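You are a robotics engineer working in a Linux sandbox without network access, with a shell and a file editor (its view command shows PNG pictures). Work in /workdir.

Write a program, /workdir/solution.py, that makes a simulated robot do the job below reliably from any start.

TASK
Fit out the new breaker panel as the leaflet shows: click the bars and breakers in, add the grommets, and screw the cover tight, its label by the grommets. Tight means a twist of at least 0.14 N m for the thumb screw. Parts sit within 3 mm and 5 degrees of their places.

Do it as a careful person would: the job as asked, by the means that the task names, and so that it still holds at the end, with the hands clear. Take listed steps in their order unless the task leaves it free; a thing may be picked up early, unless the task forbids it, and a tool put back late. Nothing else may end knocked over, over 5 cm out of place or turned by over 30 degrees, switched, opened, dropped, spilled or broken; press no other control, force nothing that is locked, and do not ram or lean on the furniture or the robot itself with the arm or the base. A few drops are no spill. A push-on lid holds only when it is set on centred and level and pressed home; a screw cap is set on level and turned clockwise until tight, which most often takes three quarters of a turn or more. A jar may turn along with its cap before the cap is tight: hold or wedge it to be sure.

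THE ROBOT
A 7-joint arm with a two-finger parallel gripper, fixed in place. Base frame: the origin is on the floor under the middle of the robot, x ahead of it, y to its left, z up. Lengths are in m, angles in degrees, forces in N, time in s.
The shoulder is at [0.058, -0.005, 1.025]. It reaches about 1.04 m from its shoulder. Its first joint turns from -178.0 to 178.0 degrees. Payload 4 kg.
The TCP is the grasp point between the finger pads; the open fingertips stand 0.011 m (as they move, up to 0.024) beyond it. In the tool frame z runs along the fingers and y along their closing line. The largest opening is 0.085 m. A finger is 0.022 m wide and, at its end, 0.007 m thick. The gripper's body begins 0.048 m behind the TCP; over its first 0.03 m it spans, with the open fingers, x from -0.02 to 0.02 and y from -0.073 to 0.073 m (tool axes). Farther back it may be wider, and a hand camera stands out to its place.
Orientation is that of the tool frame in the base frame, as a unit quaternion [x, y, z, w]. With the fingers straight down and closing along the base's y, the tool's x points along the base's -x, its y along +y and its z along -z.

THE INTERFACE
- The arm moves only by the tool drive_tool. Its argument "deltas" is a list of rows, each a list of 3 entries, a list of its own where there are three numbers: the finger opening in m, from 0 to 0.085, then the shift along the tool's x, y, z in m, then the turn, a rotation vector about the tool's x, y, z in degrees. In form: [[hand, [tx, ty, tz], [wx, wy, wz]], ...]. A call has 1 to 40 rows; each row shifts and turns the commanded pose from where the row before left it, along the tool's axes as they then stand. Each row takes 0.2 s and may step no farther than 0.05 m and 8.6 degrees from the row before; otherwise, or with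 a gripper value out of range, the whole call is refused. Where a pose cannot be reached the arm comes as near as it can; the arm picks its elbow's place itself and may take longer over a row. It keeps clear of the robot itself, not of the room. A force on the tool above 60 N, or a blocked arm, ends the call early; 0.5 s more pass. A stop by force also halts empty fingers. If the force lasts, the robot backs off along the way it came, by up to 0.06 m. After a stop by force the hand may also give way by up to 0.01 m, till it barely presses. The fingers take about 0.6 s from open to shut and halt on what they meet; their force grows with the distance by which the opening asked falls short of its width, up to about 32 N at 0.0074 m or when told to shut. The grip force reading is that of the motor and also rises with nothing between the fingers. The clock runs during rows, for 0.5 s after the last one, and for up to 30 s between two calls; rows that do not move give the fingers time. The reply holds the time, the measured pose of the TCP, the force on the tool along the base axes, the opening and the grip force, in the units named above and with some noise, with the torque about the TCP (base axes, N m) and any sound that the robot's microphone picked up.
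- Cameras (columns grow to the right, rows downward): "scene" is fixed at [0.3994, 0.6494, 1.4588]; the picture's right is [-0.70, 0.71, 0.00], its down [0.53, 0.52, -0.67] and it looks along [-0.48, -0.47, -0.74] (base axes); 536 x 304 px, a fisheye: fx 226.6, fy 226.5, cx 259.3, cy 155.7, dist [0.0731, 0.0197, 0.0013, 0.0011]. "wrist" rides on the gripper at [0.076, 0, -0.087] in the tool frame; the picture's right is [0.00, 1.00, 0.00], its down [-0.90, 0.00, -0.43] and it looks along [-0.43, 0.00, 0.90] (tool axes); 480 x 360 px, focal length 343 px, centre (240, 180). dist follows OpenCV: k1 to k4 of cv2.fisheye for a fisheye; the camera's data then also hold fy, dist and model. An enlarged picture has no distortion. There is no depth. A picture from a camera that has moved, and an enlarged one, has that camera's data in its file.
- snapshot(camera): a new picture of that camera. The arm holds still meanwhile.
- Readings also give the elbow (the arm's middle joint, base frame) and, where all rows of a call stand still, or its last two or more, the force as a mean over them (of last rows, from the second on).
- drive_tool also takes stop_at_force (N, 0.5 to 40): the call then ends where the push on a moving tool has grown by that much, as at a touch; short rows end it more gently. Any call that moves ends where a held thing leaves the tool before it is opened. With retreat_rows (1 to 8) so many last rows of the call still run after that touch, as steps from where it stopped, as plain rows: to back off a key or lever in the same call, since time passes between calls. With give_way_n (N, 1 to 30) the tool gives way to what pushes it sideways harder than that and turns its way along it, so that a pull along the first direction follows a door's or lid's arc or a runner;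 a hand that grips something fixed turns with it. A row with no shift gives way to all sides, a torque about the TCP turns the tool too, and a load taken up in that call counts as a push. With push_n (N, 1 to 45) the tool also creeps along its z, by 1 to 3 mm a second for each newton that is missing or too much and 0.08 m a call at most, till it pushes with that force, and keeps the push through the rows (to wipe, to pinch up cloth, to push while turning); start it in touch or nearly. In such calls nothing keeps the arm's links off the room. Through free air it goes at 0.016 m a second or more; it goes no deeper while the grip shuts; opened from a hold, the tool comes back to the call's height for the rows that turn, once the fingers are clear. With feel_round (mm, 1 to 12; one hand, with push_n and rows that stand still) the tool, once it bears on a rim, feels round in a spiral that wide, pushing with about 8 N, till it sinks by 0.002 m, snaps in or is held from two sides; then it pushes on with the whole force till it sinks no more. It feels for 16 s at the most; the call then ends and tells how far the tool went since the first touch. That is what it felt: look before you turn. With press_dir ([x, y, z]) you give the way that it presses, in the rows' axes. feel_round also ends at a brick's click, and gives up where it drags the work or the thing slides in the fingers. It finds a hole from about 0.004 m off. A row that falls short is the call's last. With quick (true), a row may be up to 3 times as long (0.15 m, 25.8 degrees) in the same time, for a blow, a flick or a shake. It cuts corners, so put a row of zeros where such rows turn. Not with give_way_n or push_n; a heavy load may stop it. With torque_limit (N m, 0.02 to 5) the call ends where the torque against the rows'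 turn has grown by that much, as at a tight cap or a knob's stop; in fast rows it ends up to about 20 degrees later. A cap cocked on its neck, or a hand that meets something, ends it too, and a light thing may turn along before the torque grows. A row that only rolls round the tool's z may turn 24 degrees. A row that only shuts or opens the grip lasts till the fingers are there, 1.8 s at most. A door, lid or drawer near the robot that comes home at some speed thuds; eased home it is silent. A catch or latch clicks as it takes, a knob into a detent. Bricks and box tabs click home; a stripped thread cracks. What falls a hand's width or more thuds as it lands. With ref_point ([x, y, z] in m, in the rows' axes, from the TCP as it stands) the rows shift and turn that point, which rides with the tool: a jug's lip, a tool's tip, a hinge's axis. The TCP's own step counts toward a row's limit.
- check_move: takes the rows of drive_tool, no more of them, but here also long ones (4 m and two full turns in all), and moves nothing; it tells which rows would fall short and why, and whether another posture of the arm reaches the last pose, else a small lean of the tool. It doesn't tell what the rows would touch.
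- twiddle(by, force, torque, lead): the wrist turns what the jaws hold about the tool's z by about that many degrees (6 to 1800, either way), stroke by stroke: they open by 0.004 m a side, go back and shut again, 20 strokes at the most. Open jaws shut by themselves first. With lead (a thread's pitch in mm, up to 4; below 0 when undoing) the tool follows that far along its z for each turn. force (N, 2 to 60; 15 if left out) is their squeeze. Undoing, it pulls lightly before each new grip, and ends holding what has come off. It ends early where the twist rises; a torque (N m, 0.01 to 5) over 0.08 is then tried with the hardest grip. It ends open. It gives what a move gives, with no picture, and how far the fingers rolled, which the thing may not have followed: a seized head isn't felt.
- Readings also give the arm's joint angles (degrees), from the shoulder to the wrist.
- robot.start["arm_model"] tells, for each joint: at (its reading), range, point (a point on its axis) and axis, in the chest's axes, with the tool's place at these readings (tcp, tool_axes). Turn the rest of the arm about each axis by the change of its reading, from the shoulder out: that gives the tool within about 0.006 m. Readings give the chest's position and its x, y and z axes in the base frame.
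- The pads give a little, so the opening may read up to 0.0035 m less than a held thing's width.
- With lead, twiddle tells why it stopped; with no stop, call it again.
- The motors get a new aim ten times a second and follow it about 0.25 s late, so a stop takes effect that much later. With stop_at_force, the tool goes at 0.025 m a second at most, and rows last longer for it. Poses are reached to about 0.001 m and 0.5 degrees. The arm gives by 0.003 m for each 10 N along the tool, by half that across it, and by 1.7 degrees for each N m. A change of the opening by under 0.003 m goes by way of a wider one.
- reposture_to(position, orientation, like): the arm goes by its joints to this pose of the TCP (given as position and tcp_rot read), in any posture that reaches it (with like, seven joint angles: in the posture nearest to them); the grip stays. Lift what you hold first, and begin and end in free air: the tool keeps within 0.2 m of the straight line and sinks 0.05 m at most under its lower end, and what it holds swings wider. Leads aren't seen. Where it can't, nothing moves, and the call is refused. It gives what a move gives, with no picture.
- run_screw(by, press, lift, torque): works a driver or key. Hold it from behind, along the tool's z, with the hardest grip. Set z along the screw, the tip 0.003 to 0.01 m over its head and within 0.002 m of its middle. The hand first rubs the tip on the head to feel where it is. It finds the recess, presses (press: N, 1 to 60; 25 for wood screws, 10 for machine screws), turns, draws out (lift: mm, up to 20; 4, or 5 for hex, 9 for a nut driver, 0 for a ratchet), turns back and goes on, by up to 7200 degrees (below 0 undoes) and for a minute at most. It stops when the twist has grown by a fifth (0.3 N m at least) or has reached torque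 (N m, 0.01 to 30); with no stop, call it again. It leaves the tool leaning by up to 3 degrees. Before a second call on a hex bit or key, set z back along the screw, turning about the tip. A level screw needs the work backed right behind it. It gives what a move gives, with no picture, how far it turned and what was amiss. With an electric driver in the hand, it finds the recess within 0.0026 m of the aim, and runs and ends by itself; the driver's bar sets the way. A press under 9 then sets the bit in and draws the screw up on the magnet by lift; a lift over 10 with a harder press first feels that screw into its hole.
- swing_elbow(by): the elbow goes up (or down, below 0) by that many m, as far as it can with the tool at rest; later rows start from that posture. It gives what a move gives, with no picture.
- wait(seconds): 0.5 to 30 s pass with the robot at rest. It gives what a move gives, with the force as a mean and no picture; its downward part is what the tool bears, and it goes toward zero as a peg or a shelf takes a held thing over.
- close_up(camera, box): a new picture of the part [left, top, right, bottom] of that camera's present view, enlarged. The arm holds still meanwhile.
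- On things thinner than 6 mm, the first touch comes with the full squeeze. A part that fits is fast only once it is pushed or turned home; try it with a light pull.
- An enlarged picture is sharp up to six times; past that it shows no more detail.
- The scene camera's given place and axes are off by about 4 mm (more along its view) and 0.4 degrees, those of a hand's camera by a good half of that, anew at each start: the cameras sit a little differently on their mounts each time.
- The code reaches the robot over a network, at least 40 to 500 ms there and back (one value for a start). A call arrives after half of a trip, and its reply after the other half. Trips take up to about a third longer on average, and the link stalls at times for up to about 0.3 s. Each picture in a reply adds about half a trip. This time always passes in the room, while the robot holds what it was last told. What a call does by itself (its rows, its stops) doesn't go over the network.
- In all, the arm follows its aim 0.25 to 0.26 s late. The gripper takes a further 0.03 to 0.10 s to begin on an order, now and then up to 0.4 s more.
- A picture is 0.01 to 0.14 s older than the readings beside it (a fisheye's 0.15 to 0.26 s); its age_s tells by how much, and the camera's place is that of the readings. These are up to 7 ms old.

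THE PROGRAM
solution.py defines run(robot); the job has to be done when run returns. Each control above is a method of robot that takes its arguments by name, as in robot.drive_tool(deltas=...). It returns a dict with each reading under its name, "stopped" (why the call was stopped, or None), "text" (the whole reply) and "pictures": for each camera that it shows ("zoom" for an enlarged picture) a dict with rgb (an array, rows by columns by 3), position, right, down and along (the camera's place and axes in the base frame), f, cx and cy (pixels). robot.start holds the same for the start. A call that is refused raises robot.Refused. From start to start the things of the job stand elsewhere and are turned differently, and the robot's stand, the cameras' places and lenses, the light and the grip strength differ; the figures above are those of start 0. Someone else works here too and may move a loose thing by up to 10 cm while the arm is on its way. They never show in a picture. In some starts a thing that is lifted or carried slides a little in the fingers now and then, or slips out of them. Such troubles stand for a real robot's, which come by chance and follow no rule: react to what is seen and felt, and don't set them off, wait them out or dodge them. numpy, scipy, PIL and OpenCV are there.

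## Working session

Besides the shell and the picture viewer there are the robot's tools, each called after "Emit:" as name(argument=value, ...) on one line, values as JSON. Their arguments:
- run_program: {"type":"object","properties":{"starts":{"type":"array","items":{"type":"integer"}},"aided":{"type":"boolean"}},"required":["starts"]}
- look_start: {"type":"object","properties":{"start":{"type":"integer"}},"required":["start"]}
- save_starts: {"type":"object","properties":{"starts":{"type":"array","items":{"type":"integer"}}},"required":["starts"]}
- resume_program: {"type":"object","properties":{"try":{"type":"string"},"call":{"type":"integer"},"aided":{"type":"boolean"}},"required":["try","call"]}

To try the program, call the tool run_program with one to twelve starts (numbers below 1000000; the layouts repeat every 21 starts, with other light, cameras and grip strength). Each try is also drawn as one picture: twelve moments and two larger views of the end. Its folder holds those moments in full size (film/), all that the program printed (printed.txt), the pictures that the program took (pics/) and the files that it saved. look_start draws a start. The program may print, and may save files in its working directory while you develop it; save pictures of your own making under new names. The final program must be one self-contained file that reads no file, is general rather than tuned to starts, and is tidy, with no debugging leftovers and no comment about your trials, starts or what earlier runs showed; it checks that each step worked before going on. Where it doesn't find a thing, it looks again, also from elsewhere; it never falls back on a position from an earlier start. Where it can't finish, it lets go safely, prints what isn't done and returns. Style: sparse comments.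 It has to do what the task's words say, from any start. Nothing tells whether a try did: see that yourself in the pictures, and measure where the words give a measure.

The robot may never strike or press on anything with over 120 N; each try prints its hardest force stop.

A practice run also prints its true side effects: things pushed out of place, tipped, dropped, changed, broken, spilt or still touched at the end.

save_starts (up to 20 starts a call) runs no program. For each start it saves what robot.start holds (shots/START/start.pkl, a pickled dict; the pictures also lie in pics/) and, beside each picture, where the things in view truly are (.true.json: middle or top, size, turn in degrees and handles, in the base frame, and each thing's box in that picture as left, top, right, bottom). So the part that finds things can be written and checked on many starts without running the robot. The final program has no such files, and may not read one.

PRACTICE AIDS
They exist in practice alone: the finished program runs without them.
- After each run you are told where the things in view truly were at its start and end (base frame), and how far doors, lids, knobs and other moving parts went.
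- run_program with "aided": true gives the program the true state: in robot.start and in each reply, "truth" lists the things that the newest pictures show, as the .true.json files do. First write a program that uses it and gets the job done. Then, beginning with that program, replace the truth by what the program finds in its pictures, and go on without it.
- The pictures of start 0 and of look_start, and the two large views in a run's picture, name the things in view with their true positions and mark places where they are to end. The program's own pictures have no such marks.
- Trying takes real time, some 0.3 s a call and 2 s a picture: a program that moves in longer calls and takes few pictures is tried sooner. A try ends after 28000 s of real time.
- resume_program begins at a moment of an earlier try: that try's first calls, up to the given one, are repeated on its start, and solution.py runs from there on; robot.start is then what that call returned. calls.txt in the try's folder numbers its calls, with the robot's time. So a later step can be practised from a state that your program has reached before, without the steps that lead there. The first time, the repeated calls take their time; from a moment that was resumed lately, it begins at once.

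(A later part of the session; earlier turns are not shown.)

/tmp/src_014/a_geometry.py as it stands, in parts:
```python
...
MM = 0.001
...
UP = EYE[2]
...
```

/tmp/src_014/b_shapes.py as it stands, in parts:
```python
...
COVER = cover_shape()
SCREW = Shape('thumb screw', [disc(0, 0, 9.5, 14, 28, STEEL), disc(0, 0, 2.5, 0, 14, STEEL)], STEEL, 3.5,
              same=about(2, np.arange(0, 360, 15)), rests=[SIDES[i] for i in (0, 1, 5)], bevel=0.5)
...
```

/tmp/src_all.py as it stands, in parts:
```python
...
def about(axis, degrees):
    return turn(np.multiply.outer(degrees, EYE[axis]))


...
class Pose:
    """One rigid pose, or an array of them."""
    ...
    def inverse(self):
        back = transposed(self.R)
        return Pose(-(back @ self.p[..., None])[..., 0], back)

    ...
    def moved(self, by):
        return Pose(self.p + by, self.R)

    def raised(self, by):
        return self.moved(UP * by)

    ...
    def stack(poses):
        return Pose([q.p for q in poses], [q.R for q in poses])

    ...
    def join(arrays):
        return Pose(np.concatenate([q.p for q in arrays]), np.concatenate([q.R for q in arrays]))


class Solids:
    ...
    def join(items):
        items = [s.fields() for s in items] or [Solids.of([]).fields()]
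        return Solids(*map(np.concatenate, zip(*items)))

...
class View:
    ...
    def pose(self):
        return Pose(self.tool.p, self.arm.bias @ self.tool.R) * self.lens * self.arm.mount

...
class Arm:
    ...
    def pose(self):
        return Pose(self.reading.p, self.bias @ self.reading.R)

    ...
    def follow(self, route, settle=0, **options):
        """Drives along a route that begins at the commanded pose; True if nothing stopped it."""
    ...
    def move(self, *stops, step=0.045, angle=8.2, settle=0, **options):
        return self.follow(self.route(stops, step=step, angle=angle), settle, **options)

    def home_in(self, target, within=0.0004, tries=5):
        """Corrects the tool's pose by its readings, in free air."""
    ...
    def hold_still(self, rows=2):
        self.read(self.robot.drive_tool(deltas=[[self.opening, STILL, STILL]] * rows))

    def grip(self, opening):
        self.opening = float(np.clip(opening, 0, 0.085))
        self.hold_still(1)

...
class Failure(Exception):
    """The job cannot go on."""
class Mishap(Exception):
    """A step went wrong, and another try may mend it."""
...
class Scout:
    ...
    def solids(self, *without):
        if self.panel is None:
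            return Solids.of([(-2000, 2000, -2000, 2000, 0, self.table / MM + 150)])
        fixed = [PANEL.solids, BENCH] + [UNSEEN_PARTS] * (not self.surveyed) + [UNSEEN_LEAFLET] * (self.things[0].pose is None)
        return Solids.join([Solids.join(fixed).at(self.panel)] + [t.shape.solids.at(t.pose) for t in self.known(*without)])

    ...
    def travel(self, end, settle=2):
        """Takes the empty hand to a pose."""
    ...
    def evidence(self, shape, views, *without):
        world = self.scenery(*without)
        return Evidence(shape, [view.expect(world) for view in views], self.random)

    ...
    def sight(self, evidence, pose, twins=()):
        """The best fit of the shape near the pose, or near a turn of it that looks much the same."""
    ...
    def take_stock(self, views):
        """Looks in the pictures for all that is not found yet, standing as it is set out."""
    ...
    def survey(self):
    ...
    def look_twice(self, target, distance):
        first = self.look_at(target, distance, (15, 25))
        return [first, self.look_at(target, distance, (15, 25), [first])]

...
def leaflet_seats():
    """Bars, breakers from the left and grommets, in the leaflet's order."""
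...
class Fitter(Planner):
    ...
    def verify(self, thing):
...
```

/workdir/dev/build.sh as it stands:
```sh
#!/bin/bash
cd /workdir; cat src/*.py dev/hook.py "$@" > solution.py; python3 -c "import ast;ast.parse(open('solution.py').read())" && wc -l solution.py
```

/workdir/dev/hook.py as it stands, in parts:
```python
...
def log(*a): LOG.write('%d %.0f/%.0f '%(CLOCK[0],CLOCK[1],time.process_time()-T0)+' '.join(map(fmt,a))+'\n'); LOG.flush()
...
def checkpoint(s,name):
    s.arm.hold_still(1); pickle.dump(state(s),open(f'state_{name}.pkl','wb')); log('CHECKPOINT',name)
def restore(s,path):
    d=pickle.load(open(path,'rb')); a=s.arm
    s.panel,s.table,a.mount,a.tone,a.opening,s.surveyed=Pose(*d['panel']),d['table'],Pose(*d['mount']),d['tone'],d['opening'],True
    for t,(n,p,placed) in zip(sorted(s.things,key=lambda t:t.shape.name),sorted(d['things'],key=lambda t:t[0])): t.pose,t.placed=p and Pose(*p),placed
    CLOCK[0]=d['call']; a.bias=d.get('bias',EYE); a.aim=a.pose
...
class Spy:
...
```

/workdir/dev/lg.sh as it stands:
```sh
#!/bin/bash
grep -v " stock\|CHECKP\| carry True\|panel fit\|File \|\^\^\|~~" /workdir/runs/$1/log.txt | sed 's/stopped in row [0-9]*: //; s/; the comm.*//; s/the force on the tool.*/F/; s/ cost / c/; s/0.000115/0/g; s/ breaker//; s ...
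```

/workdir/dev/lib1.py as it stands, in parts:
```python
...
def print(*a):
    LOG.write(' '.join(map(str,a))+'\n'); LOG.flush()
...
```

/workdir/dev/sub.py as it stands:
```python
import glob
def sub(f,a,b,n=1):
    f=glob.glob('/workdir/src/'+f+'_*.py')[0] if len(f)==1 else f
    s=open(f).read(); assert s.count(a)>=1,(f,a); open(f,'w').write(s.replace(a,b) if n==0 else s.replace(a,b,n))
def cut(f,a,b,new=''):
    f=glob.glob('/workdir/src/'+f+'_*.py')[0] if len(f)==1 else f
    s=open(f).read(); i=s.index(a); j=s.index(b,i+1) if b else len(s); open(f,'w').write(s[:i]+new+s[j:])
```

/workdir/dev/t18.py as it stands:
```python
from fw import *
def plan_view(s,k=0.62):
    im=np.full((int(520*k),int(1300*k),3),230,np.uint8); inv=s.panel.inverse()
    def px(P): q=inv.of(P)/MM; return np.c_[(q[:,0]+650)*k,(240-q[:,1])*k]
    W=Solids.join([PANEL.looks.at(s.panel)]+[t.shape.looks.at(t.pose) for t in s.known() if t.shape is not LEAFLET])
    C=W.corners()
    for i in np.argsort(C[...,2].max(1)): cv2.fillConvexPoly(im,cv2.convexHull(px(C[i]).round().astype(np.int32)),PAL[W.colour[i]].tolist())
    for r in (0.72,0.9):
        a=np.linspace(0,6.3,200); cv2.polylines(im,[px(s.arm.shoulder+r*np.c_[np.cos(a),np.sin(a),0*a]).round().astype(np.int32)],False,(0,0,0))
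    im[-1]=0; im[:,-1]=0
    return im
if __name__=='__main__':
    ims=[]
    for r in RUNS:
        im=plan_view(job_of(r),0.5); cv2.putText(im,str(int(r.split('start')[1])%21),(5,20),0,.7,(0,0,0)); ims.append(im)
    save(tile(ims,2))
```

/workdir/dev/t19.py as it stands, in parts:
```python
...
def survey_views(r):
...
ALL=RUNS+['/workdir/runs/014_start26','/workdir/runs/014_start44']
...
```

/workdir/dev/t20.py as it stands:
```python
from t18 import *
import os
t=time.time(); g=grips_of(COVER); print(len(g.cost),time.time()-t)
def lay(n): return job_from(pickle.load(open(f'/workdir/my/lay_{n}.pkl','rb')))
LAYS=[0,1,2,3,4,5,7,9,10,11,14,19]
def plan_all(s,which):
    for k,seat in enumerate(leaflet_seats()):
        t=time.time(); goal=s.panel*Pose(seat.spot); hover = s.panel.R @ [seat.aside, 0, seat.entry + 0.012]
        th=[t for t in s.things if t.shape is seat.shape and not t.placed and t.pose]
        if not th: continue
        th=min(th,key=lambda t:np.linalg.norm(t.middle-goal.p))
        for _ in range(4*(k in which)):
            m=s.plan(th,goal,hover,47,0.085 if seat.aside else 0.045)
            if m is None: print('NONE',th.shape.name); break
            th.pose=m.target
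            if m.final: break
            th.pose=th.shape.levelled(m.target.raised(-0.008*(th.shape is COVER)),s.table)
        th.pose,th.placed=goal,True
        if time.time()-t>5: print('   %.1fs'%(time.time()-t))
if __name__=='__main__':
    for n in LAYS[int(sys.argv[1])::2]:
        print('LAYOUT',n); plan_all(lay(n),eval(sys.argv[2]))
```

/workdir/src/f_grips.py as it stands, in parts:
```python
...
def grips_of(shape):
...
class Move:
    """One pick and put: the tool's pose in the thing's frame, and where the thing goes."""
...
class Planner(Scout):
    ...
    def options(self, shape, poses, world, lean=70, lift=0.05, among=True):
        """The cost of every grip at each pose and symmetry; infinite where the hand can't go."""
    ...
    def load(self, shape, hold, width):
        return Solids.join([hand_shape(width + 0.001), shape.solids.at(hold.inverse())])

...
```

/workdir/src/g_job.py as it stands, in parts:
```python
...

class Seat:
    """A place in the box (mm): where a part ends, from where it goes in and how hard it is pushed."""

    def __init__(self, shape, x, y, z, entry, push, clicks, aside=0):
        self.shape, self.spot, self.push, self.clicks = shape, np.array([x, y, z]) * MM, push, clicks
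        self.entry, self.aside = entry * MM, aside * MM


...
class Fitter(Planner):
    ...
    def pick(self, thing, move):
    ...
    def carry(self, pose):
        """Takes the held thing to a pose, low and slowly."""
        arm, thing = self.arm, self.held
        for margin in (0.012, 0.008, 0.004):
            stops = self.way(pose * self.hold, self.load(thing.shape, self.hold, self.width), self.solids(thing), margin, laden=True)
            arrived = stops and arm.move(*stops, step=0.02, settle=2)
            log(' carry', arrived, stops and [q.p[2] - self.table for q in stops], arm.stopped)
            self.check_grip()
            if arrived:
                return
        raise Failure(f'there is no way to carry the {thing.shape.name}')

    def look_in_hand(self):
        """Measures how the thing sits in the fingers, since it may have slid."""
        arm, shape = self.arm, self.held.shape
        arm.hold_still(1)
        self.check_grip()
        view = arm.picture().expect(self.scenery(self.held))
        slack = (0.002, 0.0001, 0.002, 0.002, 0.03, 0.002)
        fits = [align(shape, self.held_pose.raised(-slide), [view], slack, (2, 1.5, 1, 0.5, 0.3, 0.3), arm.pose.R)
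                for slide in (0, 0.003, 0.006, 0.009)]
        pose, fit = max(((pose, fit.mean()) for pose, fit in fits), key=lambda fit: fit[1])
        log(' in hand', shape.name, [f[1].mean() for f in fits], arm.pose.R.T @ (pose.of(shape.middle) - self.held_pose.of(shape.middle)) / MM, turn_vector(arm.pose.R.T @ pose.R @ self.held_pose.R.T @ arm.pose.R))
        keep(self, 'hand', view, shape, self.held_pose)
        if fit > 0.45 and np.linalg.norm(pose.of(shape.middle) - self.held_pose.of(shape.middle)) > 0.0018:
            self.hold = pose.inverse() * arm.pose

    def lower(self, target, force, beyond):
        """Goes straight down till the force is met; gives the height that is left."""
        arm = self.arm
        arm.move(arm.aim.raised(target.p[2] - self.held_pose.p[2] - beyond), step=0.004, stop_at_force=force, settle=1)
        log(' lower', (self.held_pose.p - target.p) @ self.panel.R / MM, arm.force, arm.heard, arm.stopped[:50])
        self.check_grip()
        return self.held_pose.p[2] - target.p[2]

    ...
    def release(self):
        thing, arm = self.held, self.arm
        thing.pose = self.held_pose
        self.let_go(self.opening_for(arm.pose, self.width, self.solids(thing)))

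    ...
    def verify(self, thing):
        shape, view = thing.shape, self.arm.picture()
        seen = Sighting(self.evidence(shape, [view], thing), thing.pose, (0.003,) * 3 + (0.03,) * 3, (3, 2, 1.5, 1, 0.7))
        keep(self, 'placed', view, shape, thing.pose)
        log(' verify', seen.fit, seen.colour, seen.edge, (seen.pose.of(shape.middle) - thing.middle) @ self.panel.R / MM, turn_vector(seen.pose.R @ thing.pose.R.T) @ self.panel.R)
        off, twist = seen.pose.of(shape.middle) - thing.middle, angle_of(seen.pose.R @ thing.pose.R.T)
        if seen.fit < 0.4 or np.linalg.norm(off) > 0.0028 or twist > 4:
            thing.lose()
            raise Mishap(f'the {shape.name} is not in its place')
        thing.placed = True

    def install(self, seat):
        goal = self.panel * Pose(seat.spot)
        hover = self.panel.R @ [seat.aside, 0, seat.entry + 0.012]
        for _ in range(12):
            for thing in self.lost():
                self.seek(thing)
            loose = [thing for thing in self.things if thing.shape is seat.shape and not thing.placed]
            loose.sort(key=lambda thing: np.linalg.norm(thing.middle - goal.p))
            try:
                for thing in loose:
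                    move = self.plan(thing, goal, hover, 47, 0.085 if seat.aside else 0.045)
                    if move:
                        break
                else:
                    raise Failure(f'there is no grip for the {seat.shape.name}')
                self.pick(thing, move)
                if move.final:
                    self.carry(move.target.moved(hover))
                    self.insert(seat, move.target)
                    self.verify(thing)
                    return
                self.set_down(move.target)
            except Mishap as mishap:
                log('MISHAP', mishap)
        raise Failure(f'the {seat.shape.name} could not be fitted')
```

```bash
cd /workdir/dev; export OMP_NUM_THREADS=1; python3 - <<'EOF'
from sub import *
sub('g',"    def install(self, seat):",'''    def strokes(self, thing, seated):
        """The hold that allows the longest turn about a screw, and the angles at which that turn begins and ends."""
        grips = grips_of(SCREW)
        costs = self.options(SCREW, seated * Pose(np.zeros((3, 3)), about(2, [0, 5, 10])), self.solids(thing), 65, 0.01)
        easy = costs.transpose(1, 0, 2).reshape(72, -1) < grips.cost + 3
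        runs = np.zeros(easy.shape)
        for i in range(144):
            runs[i % 72] = (runs[(i - 1) % 72] + 1) * easy[i % 72]
        merit = 2 * np.log(np.clip(runs, 0.01, 50)) - 2 * grips.cost - 2 * grips.poses.R[:, 2, 2]
        end, g = np.unravel_index(merit.argmax(), merit.shape)
        log(' strokes', runs[end, g] * 5 - 5, grips.poses.p[g] / MM, grips.poses.R[g, :, 2], grips.cost[g])
        if runs[end, g] < 4:
            raise Failure('a thumb screw is out of reach')
        return grips.poses[g], 5 * end, 5 * (end + 1 - min(runs[end, g], 55))

    def twist(self, seated):
        """The torque with which the screw resists the tool."""
        arm = self.arm
        return (arm.moment + np.cross(arm.pose.p - seated.p, arm.force))[2]

    def tighten(self, thing):
        arm, seated = self.arm, thing.pose.raised(-THREAD)
        hold, begin, end = self.strokes(thing, seated)

        def arc(a, b, sink):
            angles = np.linspace(a, b, int(abs(b - a) / 8.2) + 2)
            return seated * Pose(np.outer(np.linspace(*sink, len(angles)), -UP), about(2, angles)) * hold

        arm.opening = opening = HEAD + 0.009
        there = arc(begin, end, (0, 0))[0]
        if not self.travel(there.raised(0.03)) or not arm.move(there, step=0.008, stop_at_force=5):
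            raise Mishap('there is no way to the thumb screw')
        turned = 0
        while turned < 4000:
            arm.home_in(there, 0.0007, 2)
            arm.grip(0)
            log('  shut', arm.width / MM, arm.force, self.twist(seated), (arm.pose.p - there.p) / MM)
            stroke = arc(begin, end, (0.0005, 0.0005 + (begin - end) / 360 * LEAD))
            through = arm.follow(Pose.join([Pose.stack([arm.aim]), stroke[1:]]), torque_limit=0.2)
            angle = begin - (begin - (seated.inverse() * arm.pose * hold.inverse()).yaw + 10) % 360 + 10
            turned += begin - angle
            log('  stroke', turned, arm.width / MM, arm.force, arm.moment, self.twist(seated), (arm.pose.p - arc(angle, angle, (0, 0)).p[0]) / MM, arm.stopped[:90], arm.heard)
            tight = not through and self.twist(seated) > 0.15
            arm.grip(opening)
            if tight:
                arm.move(arm.aim.raised(0.04), step=0.01)
                thing.pose = seated
                return
            arm.follow(Pose.join([Pose.stack([arm.aim]), arc(angle, begin, (0, 0))]), settle=1)
        raise Failure('a thumb screw does not come tight')

    def install(self, seat):''')
sub('g',"                    self.verify(thing)\n                    return\n","                    self.verify(thing)\n                    return thing\n")
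sub('g',"class Seat:","HEAD, THREAD, LEAD = 0.019, 0.0055, 0.0012\n\n\nclass Seat:")
sub('g',"        slack = (0.002, 0.0001, 0.002, 0.002, 0.03, 0.002)\n","        slack = (0.003, 0.001, 0.003, 0.05, 0.05, 0.02) if shape is COVER else (0.002, 0.0001, 0.002, 0.002, 0.03, 0.002)\n")
sub('g',"log(' carry', arrived,","log(' carry', arrived, arm.force, arm.moment,")
sub('g',"        if seen.fit < 0.4 or np.linalg.norm(off) > 0.0028 or twist > 4:","        if shape not in (SCREW, COVER) and (seen.fit < 0.4 or np.linalg.norm(off) > 0.0028 or twist > 4):")
EOF
cat > x3.py <<'EOF'
def run(robot):
    R='/workdir/runs/014_start1'
    s=Fitter(Spy(robot,R+'/start.pkl')); restore(s,R+'/state_14.pkl'); arm=s.arm
    try:
        seats=leaflet_seats()
        cover=next(t for t in s.things if t.shape is COVER)
        arm.opening=0.085
        cover.views=s.look_twice(cover.middle,0.4)
        seen=s.sight(s.evidence(COVER,cover.views,cover),cover.pose); log('cover',seen.fit,seen.pose.p*1000,cover.pose.p*1000,seen.pose.R[2]); cover.pose=seen.pose
        s.install(seats[15]); checkpoint(s,'15')
        for k in range(16,20):
            th=s.install(seats[k]); checkpoint(s,f'{k}a')
            s.tighten(th); checkpoint(s,str(k))
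            if k==16:
                seated=th.pose; hold,begin,end=s.strokes(th,seated)
                T=lambda a: seated*Pose(R=about(2,a))*hold
                s.travel(T(begin).raised(0.03)); arm.move(T(begin),step=0.008); arm.home_in(T(begin)); arm.grip(0)
                for a in range(3,70,3):
                    arm.move(T(begin-a),settle=2); log('   more',a,begin-(seated.inverse()*arm.pose*hold.inverse()).yaw,s.twist(seated),arm.force,arm.width/MM,arm.heard)
                arm.grip(0.03); arm.move(arm.aim.raised(0.04),step=0.01)
        print('done')
    except Exception as e:
        log(traceback.format_exc()); print('failed',e)
EOF
./build.sh dev/x3.py; python3 -c "
import pickle; print(pickle.load(open('/workdir/runs/014_start1/state_14.pkl','rb'))['call'])"; tail -3 ../runs/014_start1/calls.txt
```

```text
1714 solution.py
465
463 901.5 s drive_tool
464 902.0 s snapshot
465 903.5 s drive_tool
```

Emit:
resume_program(try="014_start1", call=465)

```text
start 1: the program ran to its end; ended at 958 s after 40 calls; force stops 0; side effects: none; picture: runs/015_start1/film.png
truly, at the start (base frame, m): cable grommet middle [0.404, -0.424, 0.752], turned 68.0 degrees; cable grommet middle [0.429, -0.525, 0.752], turned -112.0 degrees; cable grommet middle [0.424, -0.575, 0.752], turned -76.0 degrees; panel cover middle [0.508, -0.831, 0.764], turned -123.0 degrees; neutral bar middle [0.329, -0.377, 0.748], turned -87.0 degrees; ground bar middle [0.389, -0.299, 0.748], turned -102.0 degrees; main breaker middle [0.353, -0.183, 0.775], turned -92.0 degrees; double breaker middle [0.338, -0.006, 0.775], turned 171.0 degrees; breaker middle [0.71, -0.24, 0.775], turned 119.0 degrees; breaker middle [0.475, -0.225, 0.775], turned -88.0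 degrees; breaker middle [0.521, 0.044, 0.775], turned -164.0 degrees; breaker middle [0.529, -0.053, 0.775], turned -129.0 degrees; breaker middle [0.703, -0.104, 0.775], turned -45.0 degrees; breaker middle [0.555, -0.12, 0.775], turned -99.0 degrees; breaker middle [0.603, -0.179, 0.775], turned -73.0 degrees; breaker middle [0.473, -0.179, 0.775], turned -83.0 degrees
truly, at the end (base frame, m): cable grommet middle [0.414, -0.424, 0.752], turned 72.0 degrees; cable grommet middle [0.429, -0.525, 0.752], turned -112.0 degrees; panel cover middle [0.508, -0.831, 0.764], turned -123.0 degrees; neutral bar middle [0.605, -0.45, 0.78], turned -90.0 degrees; ground bar middle [0.475, -0.45, 0.78], turned -90.0 degrees; main breaker middle [0.54, -0.355, 0.789], turned -90.0 degrees; double breaker middle [0.54, -0.393, 0.79], turned -90.0 degrees; breaker middle [0.715, -0.238, 0.775], turned 120.0 degrees; breaker middle [0.545, -0.428, 0.794], turned -91.0 degrees; breaker middle [0.521, 0.044, 0.775], turned -164.0 degrees; breaker middle [0.529, -0.053, 0.775], turned -129.0 degrees; breaker middle [0.703, -0.104, 0.775], turned -45.0 degrees; breaker middle [0.554, -0.58, 0.787], turned -90.0 degrees; breaker middle [0.603, -0.179, 0.775], turned -73.0 degrees; breaker middle [0.551, -0.5, 0.77], turned -180.0 degrees; thumb screw middle [0.335, -0.476, 0.757], turned -90.0 degrees
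failed the cover could not be fitted
```

```bash
cd /workdir; dev/lg.sh 015_start1 | head -30; head -5 runs/015_start1/calls.txt; tail -3 runs/015_start1/calls.txt
```

```text
469 894/1 cover 0 [510.5 -831.5 753.2] [510.5 -831.5 753.2] [-0.037 0.052 0.998]
469 894/4 move cover final c4.84 w 0.06 hold [0.0 53.3 24.2] [0 0.707 -0.707] lean 48 45
470 904/4 travel stopped fell short
471 905/4 travel stopped fell short
472 907/4 travel stopped fell short
472 907/4 MISHAP there is no way to the cover
472 907/5 move cover final c4.84 w 0.06 hold [0.0 53.3 24.2] [0 0.707 -0.707] lean 48 45
473 908/5 travel stopped fell short
474 910/5 travel stopped fell short
475 911/5 travel stopped fell short
475 911/5 MISHAP there is no way to the cover
475 911/5 move cover final c4.84 w 0.06 hold [0.0 53.3 24.2] [0 0.707 -0.707] lean 48 45
476 913/5 travel stopped fell short
477 914/5 travel stopped fell short
478 916/5 travel stopped fell short
478 916/5 MISHAP there is no way to the cover
478 916/5 move cover final c4.84 w 0.06 hold [0.0 53.3 24.2] [0 0.707 -0.707] lean 48 45
479 917/5 travel stopped fell short
480 919/6 travel stopped fell short
481 920/6 travel stopped fell short
481 920/6 MISHAP there is no way to the cover
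481 920/6 move cover final c4.84 w 0.06 hold [0.0 53.3 24.2] [0 0.707 -0.707] lean 48 45
482 922/6 travel stopped fell short
483 923/6 travel stopped fell short
484 925/6 travel stopped fell short
484 925/6 MISHAP there is no way to the cover
484 925/6 move cover final c4.84 w 0.06 hold [0.0 53.3 24.2] [0 0.707 -0.707] lean 48 45
485 926/6 travel stopped fell short
486 928/6 travel stopped fell short
487 930/6 travel stopped fell short
1 7.8 s reposture_to
2 9.1 s reposture_to
3 11.3 s drive_tool
4 11.8 s snapshot
5 15.7 s drive_tool
503 954.8 s drive_tool
504 956.3 s drive_tool
505 957.7 s drive_tool
```

View /workdir/runs/015_start1/film.png

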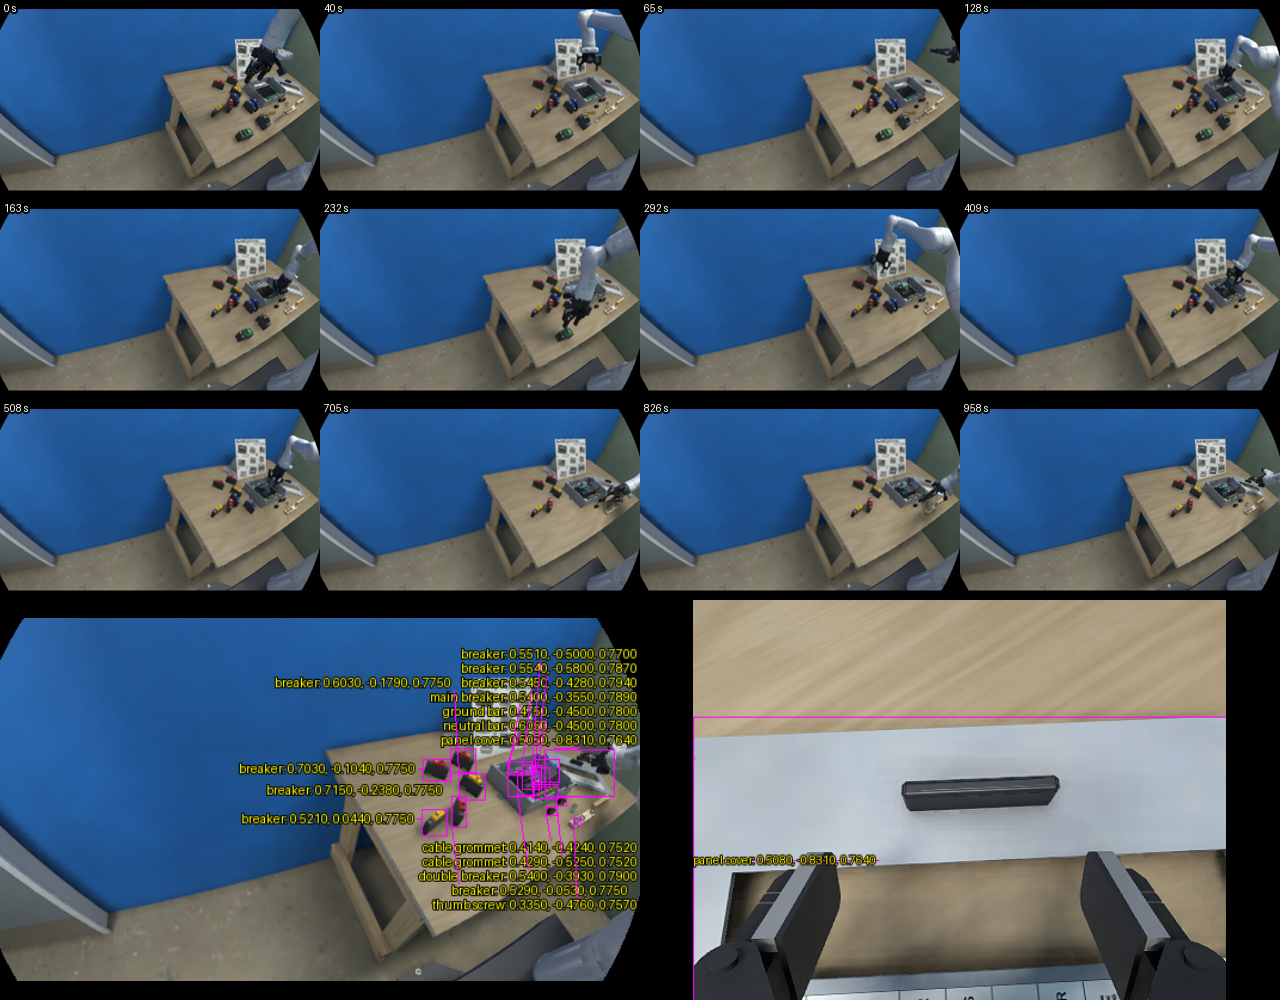

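```bash
cd /workdir; for r in runs/012_start* runs/014_start*; do case $r in *.npy) continue;; esac; echo $r $(stat -c %y $r/pics/000_scene.png | cut -c12-19) $(ls -t $r/pics/*.png | tail -1 | xargs stat -c %y | cut -c12-19) $(stat -c %y $r/*.pkl | cut -c12-19 | sort | sed -n '1p;$p') $(stat -c %y $r/film.png | cut -c12-19) $(tail -1 $r/calls.txt); done; cd dev; OMP_NUM_THREADS=1 python3 - <<'EOF'
from t19 import *
import resource
QUIET[0]=1
print(resource.getrusage(0).ru_maxrss/1e3)
s,vs=survey_views(ALL[0]); s.take_stock(vs); print(resource.getrusage(0).ru_maxrss/1e3)
import t20
t20.plan_all(t20.lay(0),[0,2,3,4,6,12,15,16]); print(resource.getrusage(0).ru_maxrss/1e3)
EOF
```

```text
runs/012_start24 00:00:00 00:00:00 19:15:14 19:27:07 00:00:00 29 53.0 s close_up
runs/012_start25 00:00:00 00:00:00 19:15:17 19:27:50 00:00:00 33 65.8 s close_up
runs/012_start26 00:00:00 00:00:00 19:15:21 19:28:24 00:00:00 29 53.2 s close_up
runs/012_start28 00:00:00 00:00:00 19:15:26 19:29:04 00:00:00 32 58.0 s close_up
runs/012_start30 00:00:00 00:00:00 19:15:28 19:28:28 00:00:00 29 51.2 s close_up
runs/012_start31 00:00:00 00:00:00 19:15:31 19:29:03 00:00:00 29 49.8 s close_up
runs/012_start32 00:00:00 00:00:00 19:15:34 19:29:43 00:00:00 31 61.7 s close_up
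runs/012_start35 00:00:00 00:00:00 19:15:37 19:30:23 00:00:00 28 48.0 s close_up
runs/012_start40 00:00:00 00:00:00 19:15:41 19:29:43 00:00:00 31 55.2 s close_up
runs/014_start0 00:00:00 00:00:00 20:12:16 20:27:08 00:00:00 323 598.4 s drive_tool
runs/014_start1 00:00:00 00:00:00 20:12:16 20:34:54 00:00:00 465 903.5 s drive_tool
runs/014_start26 00:00:00 00:00:00 20:12:16 20:15:18 00:00:00 53 123.7 s drive_tool
runs/014_start44 00:00:00 00:00:00 20:12:13 20:32:18 00:00:00 369 816.4 s drive_tool
102.076
223.788
7166 2.8222908973693848
223.788
```

```bash
cd /workdir/dev; cat > x4.py <<'EOF'
def run(robot):
    s=Fitter(Spy(robot)); arm=s.arm
    try:
        s.survey(); checkpoint(s,'survey')
        seats=leaflet_seats()
        cover=next(t for t in s.things if t.shape is COVER)
        cover.views=s.look_twice(cover.middle,0.4)
        seen=s.sight(s.evidence(COVER,cover.views,cover),cover.pose); log('cover',seen.fit,seen.pose.p*1000,cover.pose.p*1000,seen.pose.R[2]); cover.pose=seen.pose
        try:
            s.install(seats[15]); checkpoint(s,'15')
        except Exception as e:
            log(traceback.format_exc())
            if s.held is None:
                here=s.options(COVER,Pose.stack([cover.pose]),s.solids(cover))[0,0]; g=here.argmin(); G=grips_of(COVER); p0=cover.pose
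                log('strip',here[g],G.width[g],G.poses.p[g]/MM,G.poses.R[g,:,2])
                if np.isfinite(here[g]):
                    s.pick(cover,Move(G.poses[g],G.width[g],p0,False)); arm.hold_still(3); log('before',arm.force,arm.moment)
                    arm.move(arm.aim.raised(0.05),step=0.01,settle=3); log('lifted',arm.force,arm.moment,arm.width/MM); s.look_in_hand()
                    arm.move(arm.aim.moved([-0.03,0.03,0]),arm.aim,step=0.02,settle=3); s.look_in_hand()
                    s.lower(p0,2,0.01); s.release()
        for k in (16,17):
            th=s.install(seats[k]); checkpoint(s,f'{k}a')
            s.tighten(th); checkpoint(s,str(k))
            if k==16:
                seated=th.pose; hold,begin,end=s.strokes(th,seated)
                T=lambda a: seated*Pose(R=about(2,a))*hold
                s.travel(T(begin).raised(0.03)); arm.move(T(begin),step=0.008); arm.home_in(T(begin)); arm.grip(0)
                for a in range(4,70,4):
                    arm.move(T(begin-a),settle=2); log('   more',a,begin-(seated.inverse()*arm.pose*hold.inverse()).yaw,s.twist(seated),arm.force,arm.width/MM,arm.heard)
                arm.grip(0.03); arm.move(arm.aim.raised(0.04),step=0.01)
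        print('done')
    except Exception as e:
        log(traceback.format_exc()); print('failed',e)
EOF
sed -i 's/while turned < 4000/while turned < 2600/' ../src/g_job.py; ./build.sh dev/x4.py
```

```text
1724 solution.py
```

Emit:
run_program(starts=[5,10,0,1])

```text
start 5: the program ran to its end; ended at 384 s after 173 calls; force stops 0; side effects: none; picture: runs/016_start5/film.png
truly, at the start (base frame, m): cable grommet middle [0.542, 0.046, 0.752], turned -30.0 degrees; cable grommet middle [0.71, -0.04, 0.752], turned -55.0 degrees; cable grommet middle [0.653, -0.034, 0.752], turned -156.0 degrees; panel cover middle [0.845, -0.095, 0.77], turned 45.0 degrees; neutral bar middle [0.412, 0.146, 0.748], turned -43.0 degrees; ground bar middle [0.479, 0.143, 0.748], turned 132.0 degrees; main breaker middle [0.354, 0.276, 0.775], turned -131.0 degrees; double breaker middle [0.217, 0.353, 0.775], turned -40.0 degrees; breaker middle [0.541, 0.486, 0.775], turned -121.0 degrees; breaker middle [0.472, 0.284, 0.775], turned -18.0 degrees; breaker middle [0.385, 0.549, 0.775], turned 79.0 degrees; breaker middle [0.311, 0.344, 0.775], turned -32.0 degrees; breaker middle [0.507, 0.414, 0.775], turned 107.0 degrees; breaker middle [0.413, 0.464, 0.775], turned -28.0 degrees; breaker middle [0.63, 0.375, 0.775], turned -126.0 degrees; breaker middle [0.399, 0.356, 0.775], turned -35.0 degrees
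truly, at the end (base frame, m): cable grommet middle [0.542, 0.046, 0.752], turned -30.0 degrees; cable grommet middle [0.71, -0.04, 0.752], turned -55.0 degrees; cable grommet middle [0.653, -0.034, 0.752], turned -156.0 degrees; panel cover middle [0.667, 0.171, 0.819], turned -45.0 degrees; neutral bar middle [0.412, 0.146, 0.748], turned -43.0 degrees; ground bar middle [0.479, 0.143, 0.748], turned 132.0 degrees; main breaker middle [0.354, 0.276, 0.775], turned -131.0 degrees; double breaker middle [0.217, 0.353, 0.775], turned -40.0 degrees; breaker middle [0.541, 0.486, 0.775], turned -121.0 degrees; breaker middle [0.472, 0.284, 0.775], turned -18.0 degrees; breaker middle [0.385, 0.549, 0.775], turned 79.0 degrees; breaker middle [0.311, 0.344, 0.775], turned -32.0 degrees; breaker middle [0.507, 0.414, 0.775], turned 107.0 degrees; breaker middle [0.413, 0.464, 0.775], turned -28.0 degrees; breaker middle [0.399, 0.356, 0.775], turned -35.0 degrees; thumb screw middle [0.503, 0.216, 0.81], turned -149.0 degrees
failed a thumb screw does not come tight

start 10: the program ran to its end; ended at 235 s after 145 calls; force stops 0; side effects: sub screw0 is still touched; picture: runs/016_start10/film.png
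truly, at the start (base frame, m): cable grommet middle [0.338, -0.343, 0.752], turned -170.0 degrees; cable grommet middle [0.378, -0.47, 0.752], turned 59.0 degrees; cable grommet middle [0.376, -0.559, 0.752], turned -66.0 degrees; panel cover middle [0.449, -0.732, 0.77], turned -2.0 degrees; neutral bar middle [0.3, -0.267, 0.748], turned -90.0 degrees; ground bar middle [0.361, -0.245, 0.748], turned -91.0 degrees; main breaker middle [0.329, -0.113, 0.775], turned 139.0 degrees; double breaker middle [0.29, 0.103, 0.775], turned -20.0 degrees; breaker middle [0.527, -0.03, 0.775], turned -93.0 degrees; breaker middle [0.476, -0.129, 0.775], turned -78.0 degrees; breaker middle [0.383, 0.06, 0.775], turned 11.0 degrees; breaker middle [0.283, -0.027, 0.775], turned -97.0 degrees; breaker middle [0.456, 0.038, 0.775], turned 133.0 degrees; breaker middle [0.658, -0.008, 0.775], turned 155.0 degrees; breaker middle [0.618, -0.1, 0.775], turned -52.0 degrees; breaker middle [0.404, -0.03, 0.775], turned 107.0 degrees
truly, at the end (base frame, m): cable grommet middle [0.338, -0.343, 0.752], turned -170.0 degrees; cable grommet middle [0.378, -0.47, 0.752], turned 59.0 degrees; cable grommet middle [0.376, -0.559, 0.752], turned -66.0 degrees; panel cover middle [0.493, -0.35, 0.818], turned -90.0 degrees; neutral bar middle [0.3, -0.267, 0.748], turned -90.0 degrees; ground bar middle [0.361, -0.245, 0.748], turned -91.0 degrees; main breaker middle [0.329, -0.113, 0.775], turned 139.0 degrees; breaker middle [0.527, -0.03, 0.775], turned -93.0 degrees; breaker middle [0.476, -0.129, 0.775], turned -78.0 degrees; breaker middle [0.283, -0.027, 0.775], turned -97.0 degrees; breaker middle [0.658, -0.008, 0.775], turned 155.0 degrees; breaker middle [0.618, -0.1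, 0.775], turned -52.0 degrees; breaker middle [0.404, -0.03, 0.775], turned 107.0 degrees; thumb screw middle [0.409, -0.201, 0.832], turned -67.0 degrees; thumb screw middle [0.285, -0.422, 0.757], turned -90.0 degrees; thumb screw middle [0.285, -0.468, 0.757], turned -90.0 degrees
failed the thumb screw does not go in

start 0: the program ran to its end; ended at 341 s after 129 calls; force stops 0; side effects: none; picture: runs/016_start0/film.png
truly, at the start (base frame, m): cable grommet middle [0.657, -0.045, 0.752], turned 147.0 degrees; cable grommet middle [0.73, -0.139, 0.752], turned 180.0 degrees; cable grommet middle [0.806, -0.178, 0.752], turned -140.0 degrees; panel cover middle [0.982, -0.23, 0.77], turned -118.0 degrees; neutral bar middle [0.528, -0.009, 0.748], turned 95.0 degrees; ground bar middle [0.563, 0.06, 0.748], turned -45.0 degrees; main breaker middle [0.421, 0.118, 0.775], turned -71.0 degrees; double breaker middle [0.326, 0.278, 0.775], turned -108.0 degrees; breaker middle [0.628, 0.377, 0.775], turned -51.0 degrees; breaker middle [0.549, 0.161, 0.775], turned 39.0 degrees; breaker middle [0.448, 0.326, 0.775], turned -156.0 degrees; breaker middle [0.414, 0.228, 0.775], turned 152.0 degrees; breaker middle [0.574, 0.485, 0.775], turned -97.0 degrees; breaker middle [0.593, 0.405, 0.775], turned 134.0 degrees; breaker middle [0.693, 0.263, 0.775], turned -173.0 degrees; breaker middle [0.566, 0.253, 0.775], turned 17.0 degrees
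truly, at the end (base frame, m): cable grommet middle [0.657, -0.045, 0.752], turned 147.0 degrees; cable grommet middle [0.806, -0.178, 0.752], turned -140.0 degrees; panel cover middle [0.973, -0.227, 0.77], turned -118.0 degrees; neutral bar middle [0.528, -0.009, 0.748], turned 95.0 degrees; ground bar middle [0.563, 0.06, 0.748], turned -45.0 degrees; main breaker middle [0.421, 0.118, 0.775], turned -71.0 degrees; double breaker middle [0.326, 0.278, 0.775], turned -108.0 degrees; breaker middle [0.628, 0.377, 0.775], turned -51.0 degrees; breaker middle [0.549, 0.161, 0.775], turned 39.0 degrees; breaker middle [0.448, 0.326, 0.775], turned -156.0 degrees; breaker middle [0.414, 0.228, 0.775], turned 152.0 degrees; breaker middle [0.574, 0.485, 0.775], turned -97.0 degrees; breaker middle [0.593, 0.405, 0.775], turned 134.0 degrees; breaker middle [0.693, 0.263, 0.775], turned -173.0 degrees; breaker middle [0.566, 0.253, 0.775], turned 17.0 degrees; thumb screw middle [0.644, 0.098, 0.754], turned -178.0 degrees
failed a thumb screw does not come tight

start 1: the program ran to its end; ended at 407 s after 136 calls; force stops 0; side effects: none; picture: runs/016_start1/film.png
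truly, at the start (base frame, m): cable grommet middle [0.404, -0.424, 0.752], turned 68.0 degrees; cable grommet middle [0.429, -0.525, 0.752], turned -112.0 degrees; cable grommet middle [0.424, -0.575, 0.752], turned -76.0 degrees; panel cover middle [0.508, -0.831, 0.764], turned -123.0 degrees; neutral bar middle [0.329, -0.377, 0.748], turned -87.0 degrees; ground bar middle [0.389, -0.299, 0.748], turned -102.0 degrees; main breaker middle [0.353, -0.183, 0.775], turned -92.0 degrees; double breaker middle [0.338, -0.006, 0.775], turned 171.0 degrees; breaker middle [0.71, -0.24, 0.775], turned 119.0 degrees; breaker middle [0.475, -0.225, 0.775], turned -88.0 degrees; breaker middle [0.521, 0.044, 0.775], turned -164.0 degrees; breaker middle [0.529, -0.053, 0.775], turned -129.0 degrees; breaker middle [0.703, -0.104, 0.775], turned -45.0 degrees; breaker middle [0.555, -0.12, 0.775], turned -99.0 degrees; breaker middle [0.603, -0.179, 0.775], turned -73.0 degrees; breaker middle [0.473, -0.179, 0.775], turned -83.0 degrees
truly, at the end (base frame, m): cable grommet middle [0.404, -0.424, 0.752], turned 68.0 degrees; cable grommet middle [0.429, -0.525, 0.752], turned -112.0 degrees; cable grommet middle [0.424, -0.575, 0.752], turned -76.0 degrees; panel cover middle [0.508, -0.828, 0.764], turned -123.0 degrees; neutral bar middle [0.329, -0.377, 0.748], turned -87.0 degrees; ground bar middle [0.389, -0.299, 0.748], turned -102.0 degrees; main breaker middle [0.353, -0.183, 0.775], turned -92.0 degrees; double breaker middle [0.338, -0.006, 0.775], turned 171.0 degrees; breaker middle [0.71, -0.24, 0.775], turned 119.0 degrees; breaker middle [0.475, -0.224, 0.775], turned -88.0 degrees; breaker middle [0.521, 0.044, 0.775], turned -164.0 degrees; breaker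 middle [0.529, -0.053, 0.775], turned -129.0 degrees; breaker middle [0.703, -0.104, 0.775], turned -45.0 degrees; breaker middle [0.555, -0.12, 0.775], turned -99.0 degrees; breaker middle [0.603, -0.179, 0.775], turned -73.0 degrees; breaker middle [0.473, -0.179, 0.775], turned -83.0 degrees
failed a thumb screw does not come tight
```

```bash
cd /workdir; dev/lg.sh 016_start5 | cut -c1-200; dev/lg.sh 016_start10 | cut -c1-150 | head -40
```

```text
14 31/4 calibrated 0.876 [0.665 0.169 0.740] -45 [2.9 1.8 -1.5] [-0.039 -0.033 0.002] [-0.055 -0.125 0.025]
33 83/34 cover 0.93 [845.4 -95.7 758.5] [845.2 -95.5 759.1] [0 -0.001 1.0]
33 83/37 move cover final c1.23 w 0.006 hold [-4.3 55.0 29.9] [0.259 0 -0.966] lean 15 15
35 88/37  inspect cover 0.835 0.921 0.678 [1.8 1.6 0.5] [0.306 0.261 0.126]
40 94/37  grip True 7.9 [-0.077 -0.553 -0.169] [0.7 -1.4 0.1]
43 100/38  in hand cover [0.487 0.432 0.403 0.705] [-2.6 -0.2 10.1] [0.803 -0.179 0.026]
50 108/38  lower [0.4 0.1 -4.7] [-0.2 -0.1 -2.7]  F
54 113/38  verify 0.842 0.684 0.662 [0.0 2.5 0.6] [0.309 -0.235 0.317]
55 114/40 move thumb screw final c0.207 w 0.019 hold [-5.0 0.0 41.3] [0 0 -1.0] lean 0 0
57 119/40  inspect thumb screw 0.807 0.41 0.438 [0.315 0.573 -0.590] [1.9 -0.3 0.5]
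63 126/40  grip True 18.7 [0.094 0.320 -0.594] [-0.010 -0.290 -0.290]
66 131/41  in hand thumb screw [0.775 0.546 0.586 0.622] [-0.630 0 -0.379] [0 0.133 0]
72 138/41  lower [-0.3 -0.3 8.7] [-0.1 -0.5 1.0]  F
80 145/41  lower [1.3 -0.7 8.7] [-0.3 0.1 0.2]  F
84 149/41  lower [-0.9 0.2 8.7] [-0.1 0.2 0.2]  F
92 157/41  lower [-0.568 0.268 0.363] [0.3 -0.6 0.7]  F
96 161/41  verify 0.766 0.0381 0.477 [-0.358 -0.673 -0.429] [0.308 -0.049 -0.001]
97 162/43  strokes 245 [5.0 0.0 39.3] [0 0 -1.0] 8.34e-19
100 169/43   shut 18.8 [-1.3 -0.9 0.6] 0.0224 [-0.123 -0.090 -0.245]
101 176/43   stroke 245 18.8 [-2.1 2.5 0.1] [0.030 -0.020 0.010] 0.0269 [-0.259 0.590 -0.745]  
106 187/43   shut 18.9 [-0.010 0.020 0.030] -0.03 [-0.223 0.010 -0.345]
107 193/43   stroke 491 18.9 [-3.4 0.4 0.1] [0.020 0.020 0] 0.0152 [0.235 0.496 -0.545]  
111 203/43   shut 18.7 [-0.7 -0.220 0.170] -0.0137 [-0.023 0.010 0.055]
112 210/43   stroke 736 18.7 [-2.1 2.5 -0.6] [0.140 0.070 -0.030] -0.0119 [0.241 0.590 -0.445]  
116 220/43   shut 18.8 [-0.190 0.480 0.020] 0156 [-0.023 -0.390 0.255]
117 226/43   stroke 981 18.8 [-0.7 2.1 0.2] [-0.020 -0.050 -0.030] -0.019 [0.257 0.774 -0.345]  
122 237/43   shut 18.6 [-0.530 -0.310 0.460] 0.00666 [0.177 -0.490 -0.145]
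123 244/43   stroke 1.23e+03 18.6 [-1.4 2.7 0.5] [0.030 -0.040 0.020] 0.0363 [0.257 0.774 -0.645]  
127 254/43   shut 18.6 [-0.810 -0.430 0.840] -0.0247 [0.077 -0.190 0.555]
128 260/43   stroke 1.47e+03 18.6 [-0.9 2.5 0.6] [0.010 0 -0.060] -0.0469 [0.151 0.780 -0.245]  
133 271/43   shut 18.8 [0.080 0.4 0] -0.029 [-0.123 0.010 -0.445]
134 278/43   stroke 1.72e+03 18.8 [-2.1 2.4 -0.6] [-0.040 -0.020 0.020] 0.0363 [-0.243 0.474 -0.745]  
139 288/43   shut 18.8 [-0.230 -0.010 0.5] 0.0189 [0.077 0.010 0.255]
140 295/43   stroke 1.96e+03 18.8 [-1.9 2.4 -0.2] [0.030 -0.010 -0.020] -0.00381 [-0.065 0.596 -0.445]  
145 306/43   shut 18.8 [-0.650 -0.140 0.040] -0.013 [-0.123 0.410 -0.345]
146 313/43   stroke 2.21e+03 18.8 [-1.8 0.9 -0.4] [-0.040 0.030 0.050] 0.0606 [0.041 0.590 -0.945]  
150 323/43   shut 18.8 [-1.2 -0.3 0.3] -0.00709 [-0.023 -0.590 0.355]
151 328/43   stroke 2.3e+03 18.8 [-0.8 -0.2 -0.3] [-0.040 -0.020 -0.030] -0.0298 [0.839 0.876 -0.845] the torque grew by the amount asked
155 334/43   shut 18.9 [0.680 0.530 -0.230] 0.00415 [-0.023 -0.090 -0.745]
156 339/43   stroke 2.39e+03 18.9 [-0.8 0.4 -0.2] [-0.130 -0.070 -0.040] -0.0426 [0.6 0.6 -1.1] the torque grew by the amount asked
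159 344/43   shut 18.8 [-0.630 -0.130 0.190] 0.0268 [0.077 0.010 0.755]
160 348/43   stroke 2.45e+03 18.8 [1.0 0.7 0] [-0.070 -0.040 -0.040] -0.0396 [-0.3 0.3 -1.0] the torque grew by the amount asked
165 355/43   shut 19 [-0.210 -0.270 0.320] 0.0186 [-0.023 0.410 0.355]
166 359/43   stroke 2.53e+03 19 [0.2 0.6 0.9] [0 0.020 0] -0.00205 [0.092 0.621 -0.945] the torque grew by the amount asked
170 364/43   shut 18.9 [-0.540 0.230 0.360] 0.00774 [0.177 -0.290 -0.445]
171 376/43   stroke 2.77e+03 18.9 [-1.1 0.5 -0.6] [-0.050 -0.050 -0.080] -0.0736 [0.306 0.442 -0.845] the torque grew by the amount asked
173 384/43 Traceback (most recent call last):
    s.tighten(th); checkpoint(s,str(k))
    raise Failure('a thumb screw does not come tight')
<run_path>.Failure: a thumb screw does not come tight

14 33/4 calibrated 0.891 [0.491 -0.350 0.741] -90.1 [-0.396 -0.744 -0.622] [0.306 -0.056 -0.020] [-0.046 -0.040 -0.071]
33 88/34 cover 0.927 [449.9 -732.1 759.0] [449.9 -732.1 759.3] [0.002 0.002 1.0]
33 88/37 move cover final c2.07 w 0.006 hold [-12.0 55.0 29.6] [0.609 0 -0.793] lean 37.6 37.5
35 96/37  inspect cover 0.888 0.817 0.641 [-1.5 0.0 0.4] [-0.153 0.054 -0.001]
39 102/38  grip True 7.9 [0.223 0.197 -0.036] [-0.2 -1.2 0.6]
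43 114/38  in hand cover [0.397 0.65 0.501 0.604] [2.0 0.1 2.9] [-0.361 -0.093 -0.129]
47 120/38  lower [0.8 -0.0 -1.9] [0.2 1.0 -2.4]  F
51 124/39  verify 0.783 0.452 0.55 [-0.0 1.6 -1.2] [0.114 -0.686 0.382]
52 125/39 move thumb screw final c0.54 w 0.019 hold [0.8 0.2 43.5] [-0.250 -0.067 -0.966] lean 15 15
54 130/40  inspect thumb screw 0.747 0.884 0.468 [-0.468 -0.147 -0.434] [0 0 0.214]
59 137/40  grip True 18.7 [0.201 -0.306 0.765] [0.210 -0.370 0.420]
62 142/40  in hand thumb screw [0.815 0.844 0.526 0.613] [-1.6 -0.0 2.2] [0 0.170 0]
69 150/40  lower [0.2 -0.2 5.7] [0.2 0.5 -0.2]  F
77 159/40  lower [-0.2 0.7 5.7] [0.4 -0.1 -0.2]  F
82 165/40  lower [-1.6 -0.3 5.7] [0.2 0.1 0.5]  F
88 172/40  lower [0.2 1.6 2.8] [-0.3 -0.3 1.0]  F
96 181/40  lower [0.4 -1.1 5.5] [-0.3 0.6 1.1]  F
104 190/40  lower [1.9 0.6 5.6] [0.3 0.2 0.1]  F
112 198/40  lower [-1.5 -1.0 5.7] [0.0 0.3 1.2]  F
120 207/41  lower [0.7 -2.2 5.7] [-1.0 0.4 0.7]  F
128 216/41  lower [-0.7 1.6 2.6] [0.3 -0.2 0.8]  F
136 225/41  lower [2.3 0.5 5.7] [0 0.3 0.7]  F
144 234/41  lower [-1.8 0.9 2.6] [0.1 -0.7 0.3]  F
145 235/41 Traceback (most recent call last):
    th=s.install(seats[k]); checkpoint(s,f'{k}a')
    self.insert(seat, move.target)
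    raise Failure(f'the {thing.shape.name} does not go in')
<run_path>.Failure: the thumb screw does not go in
```

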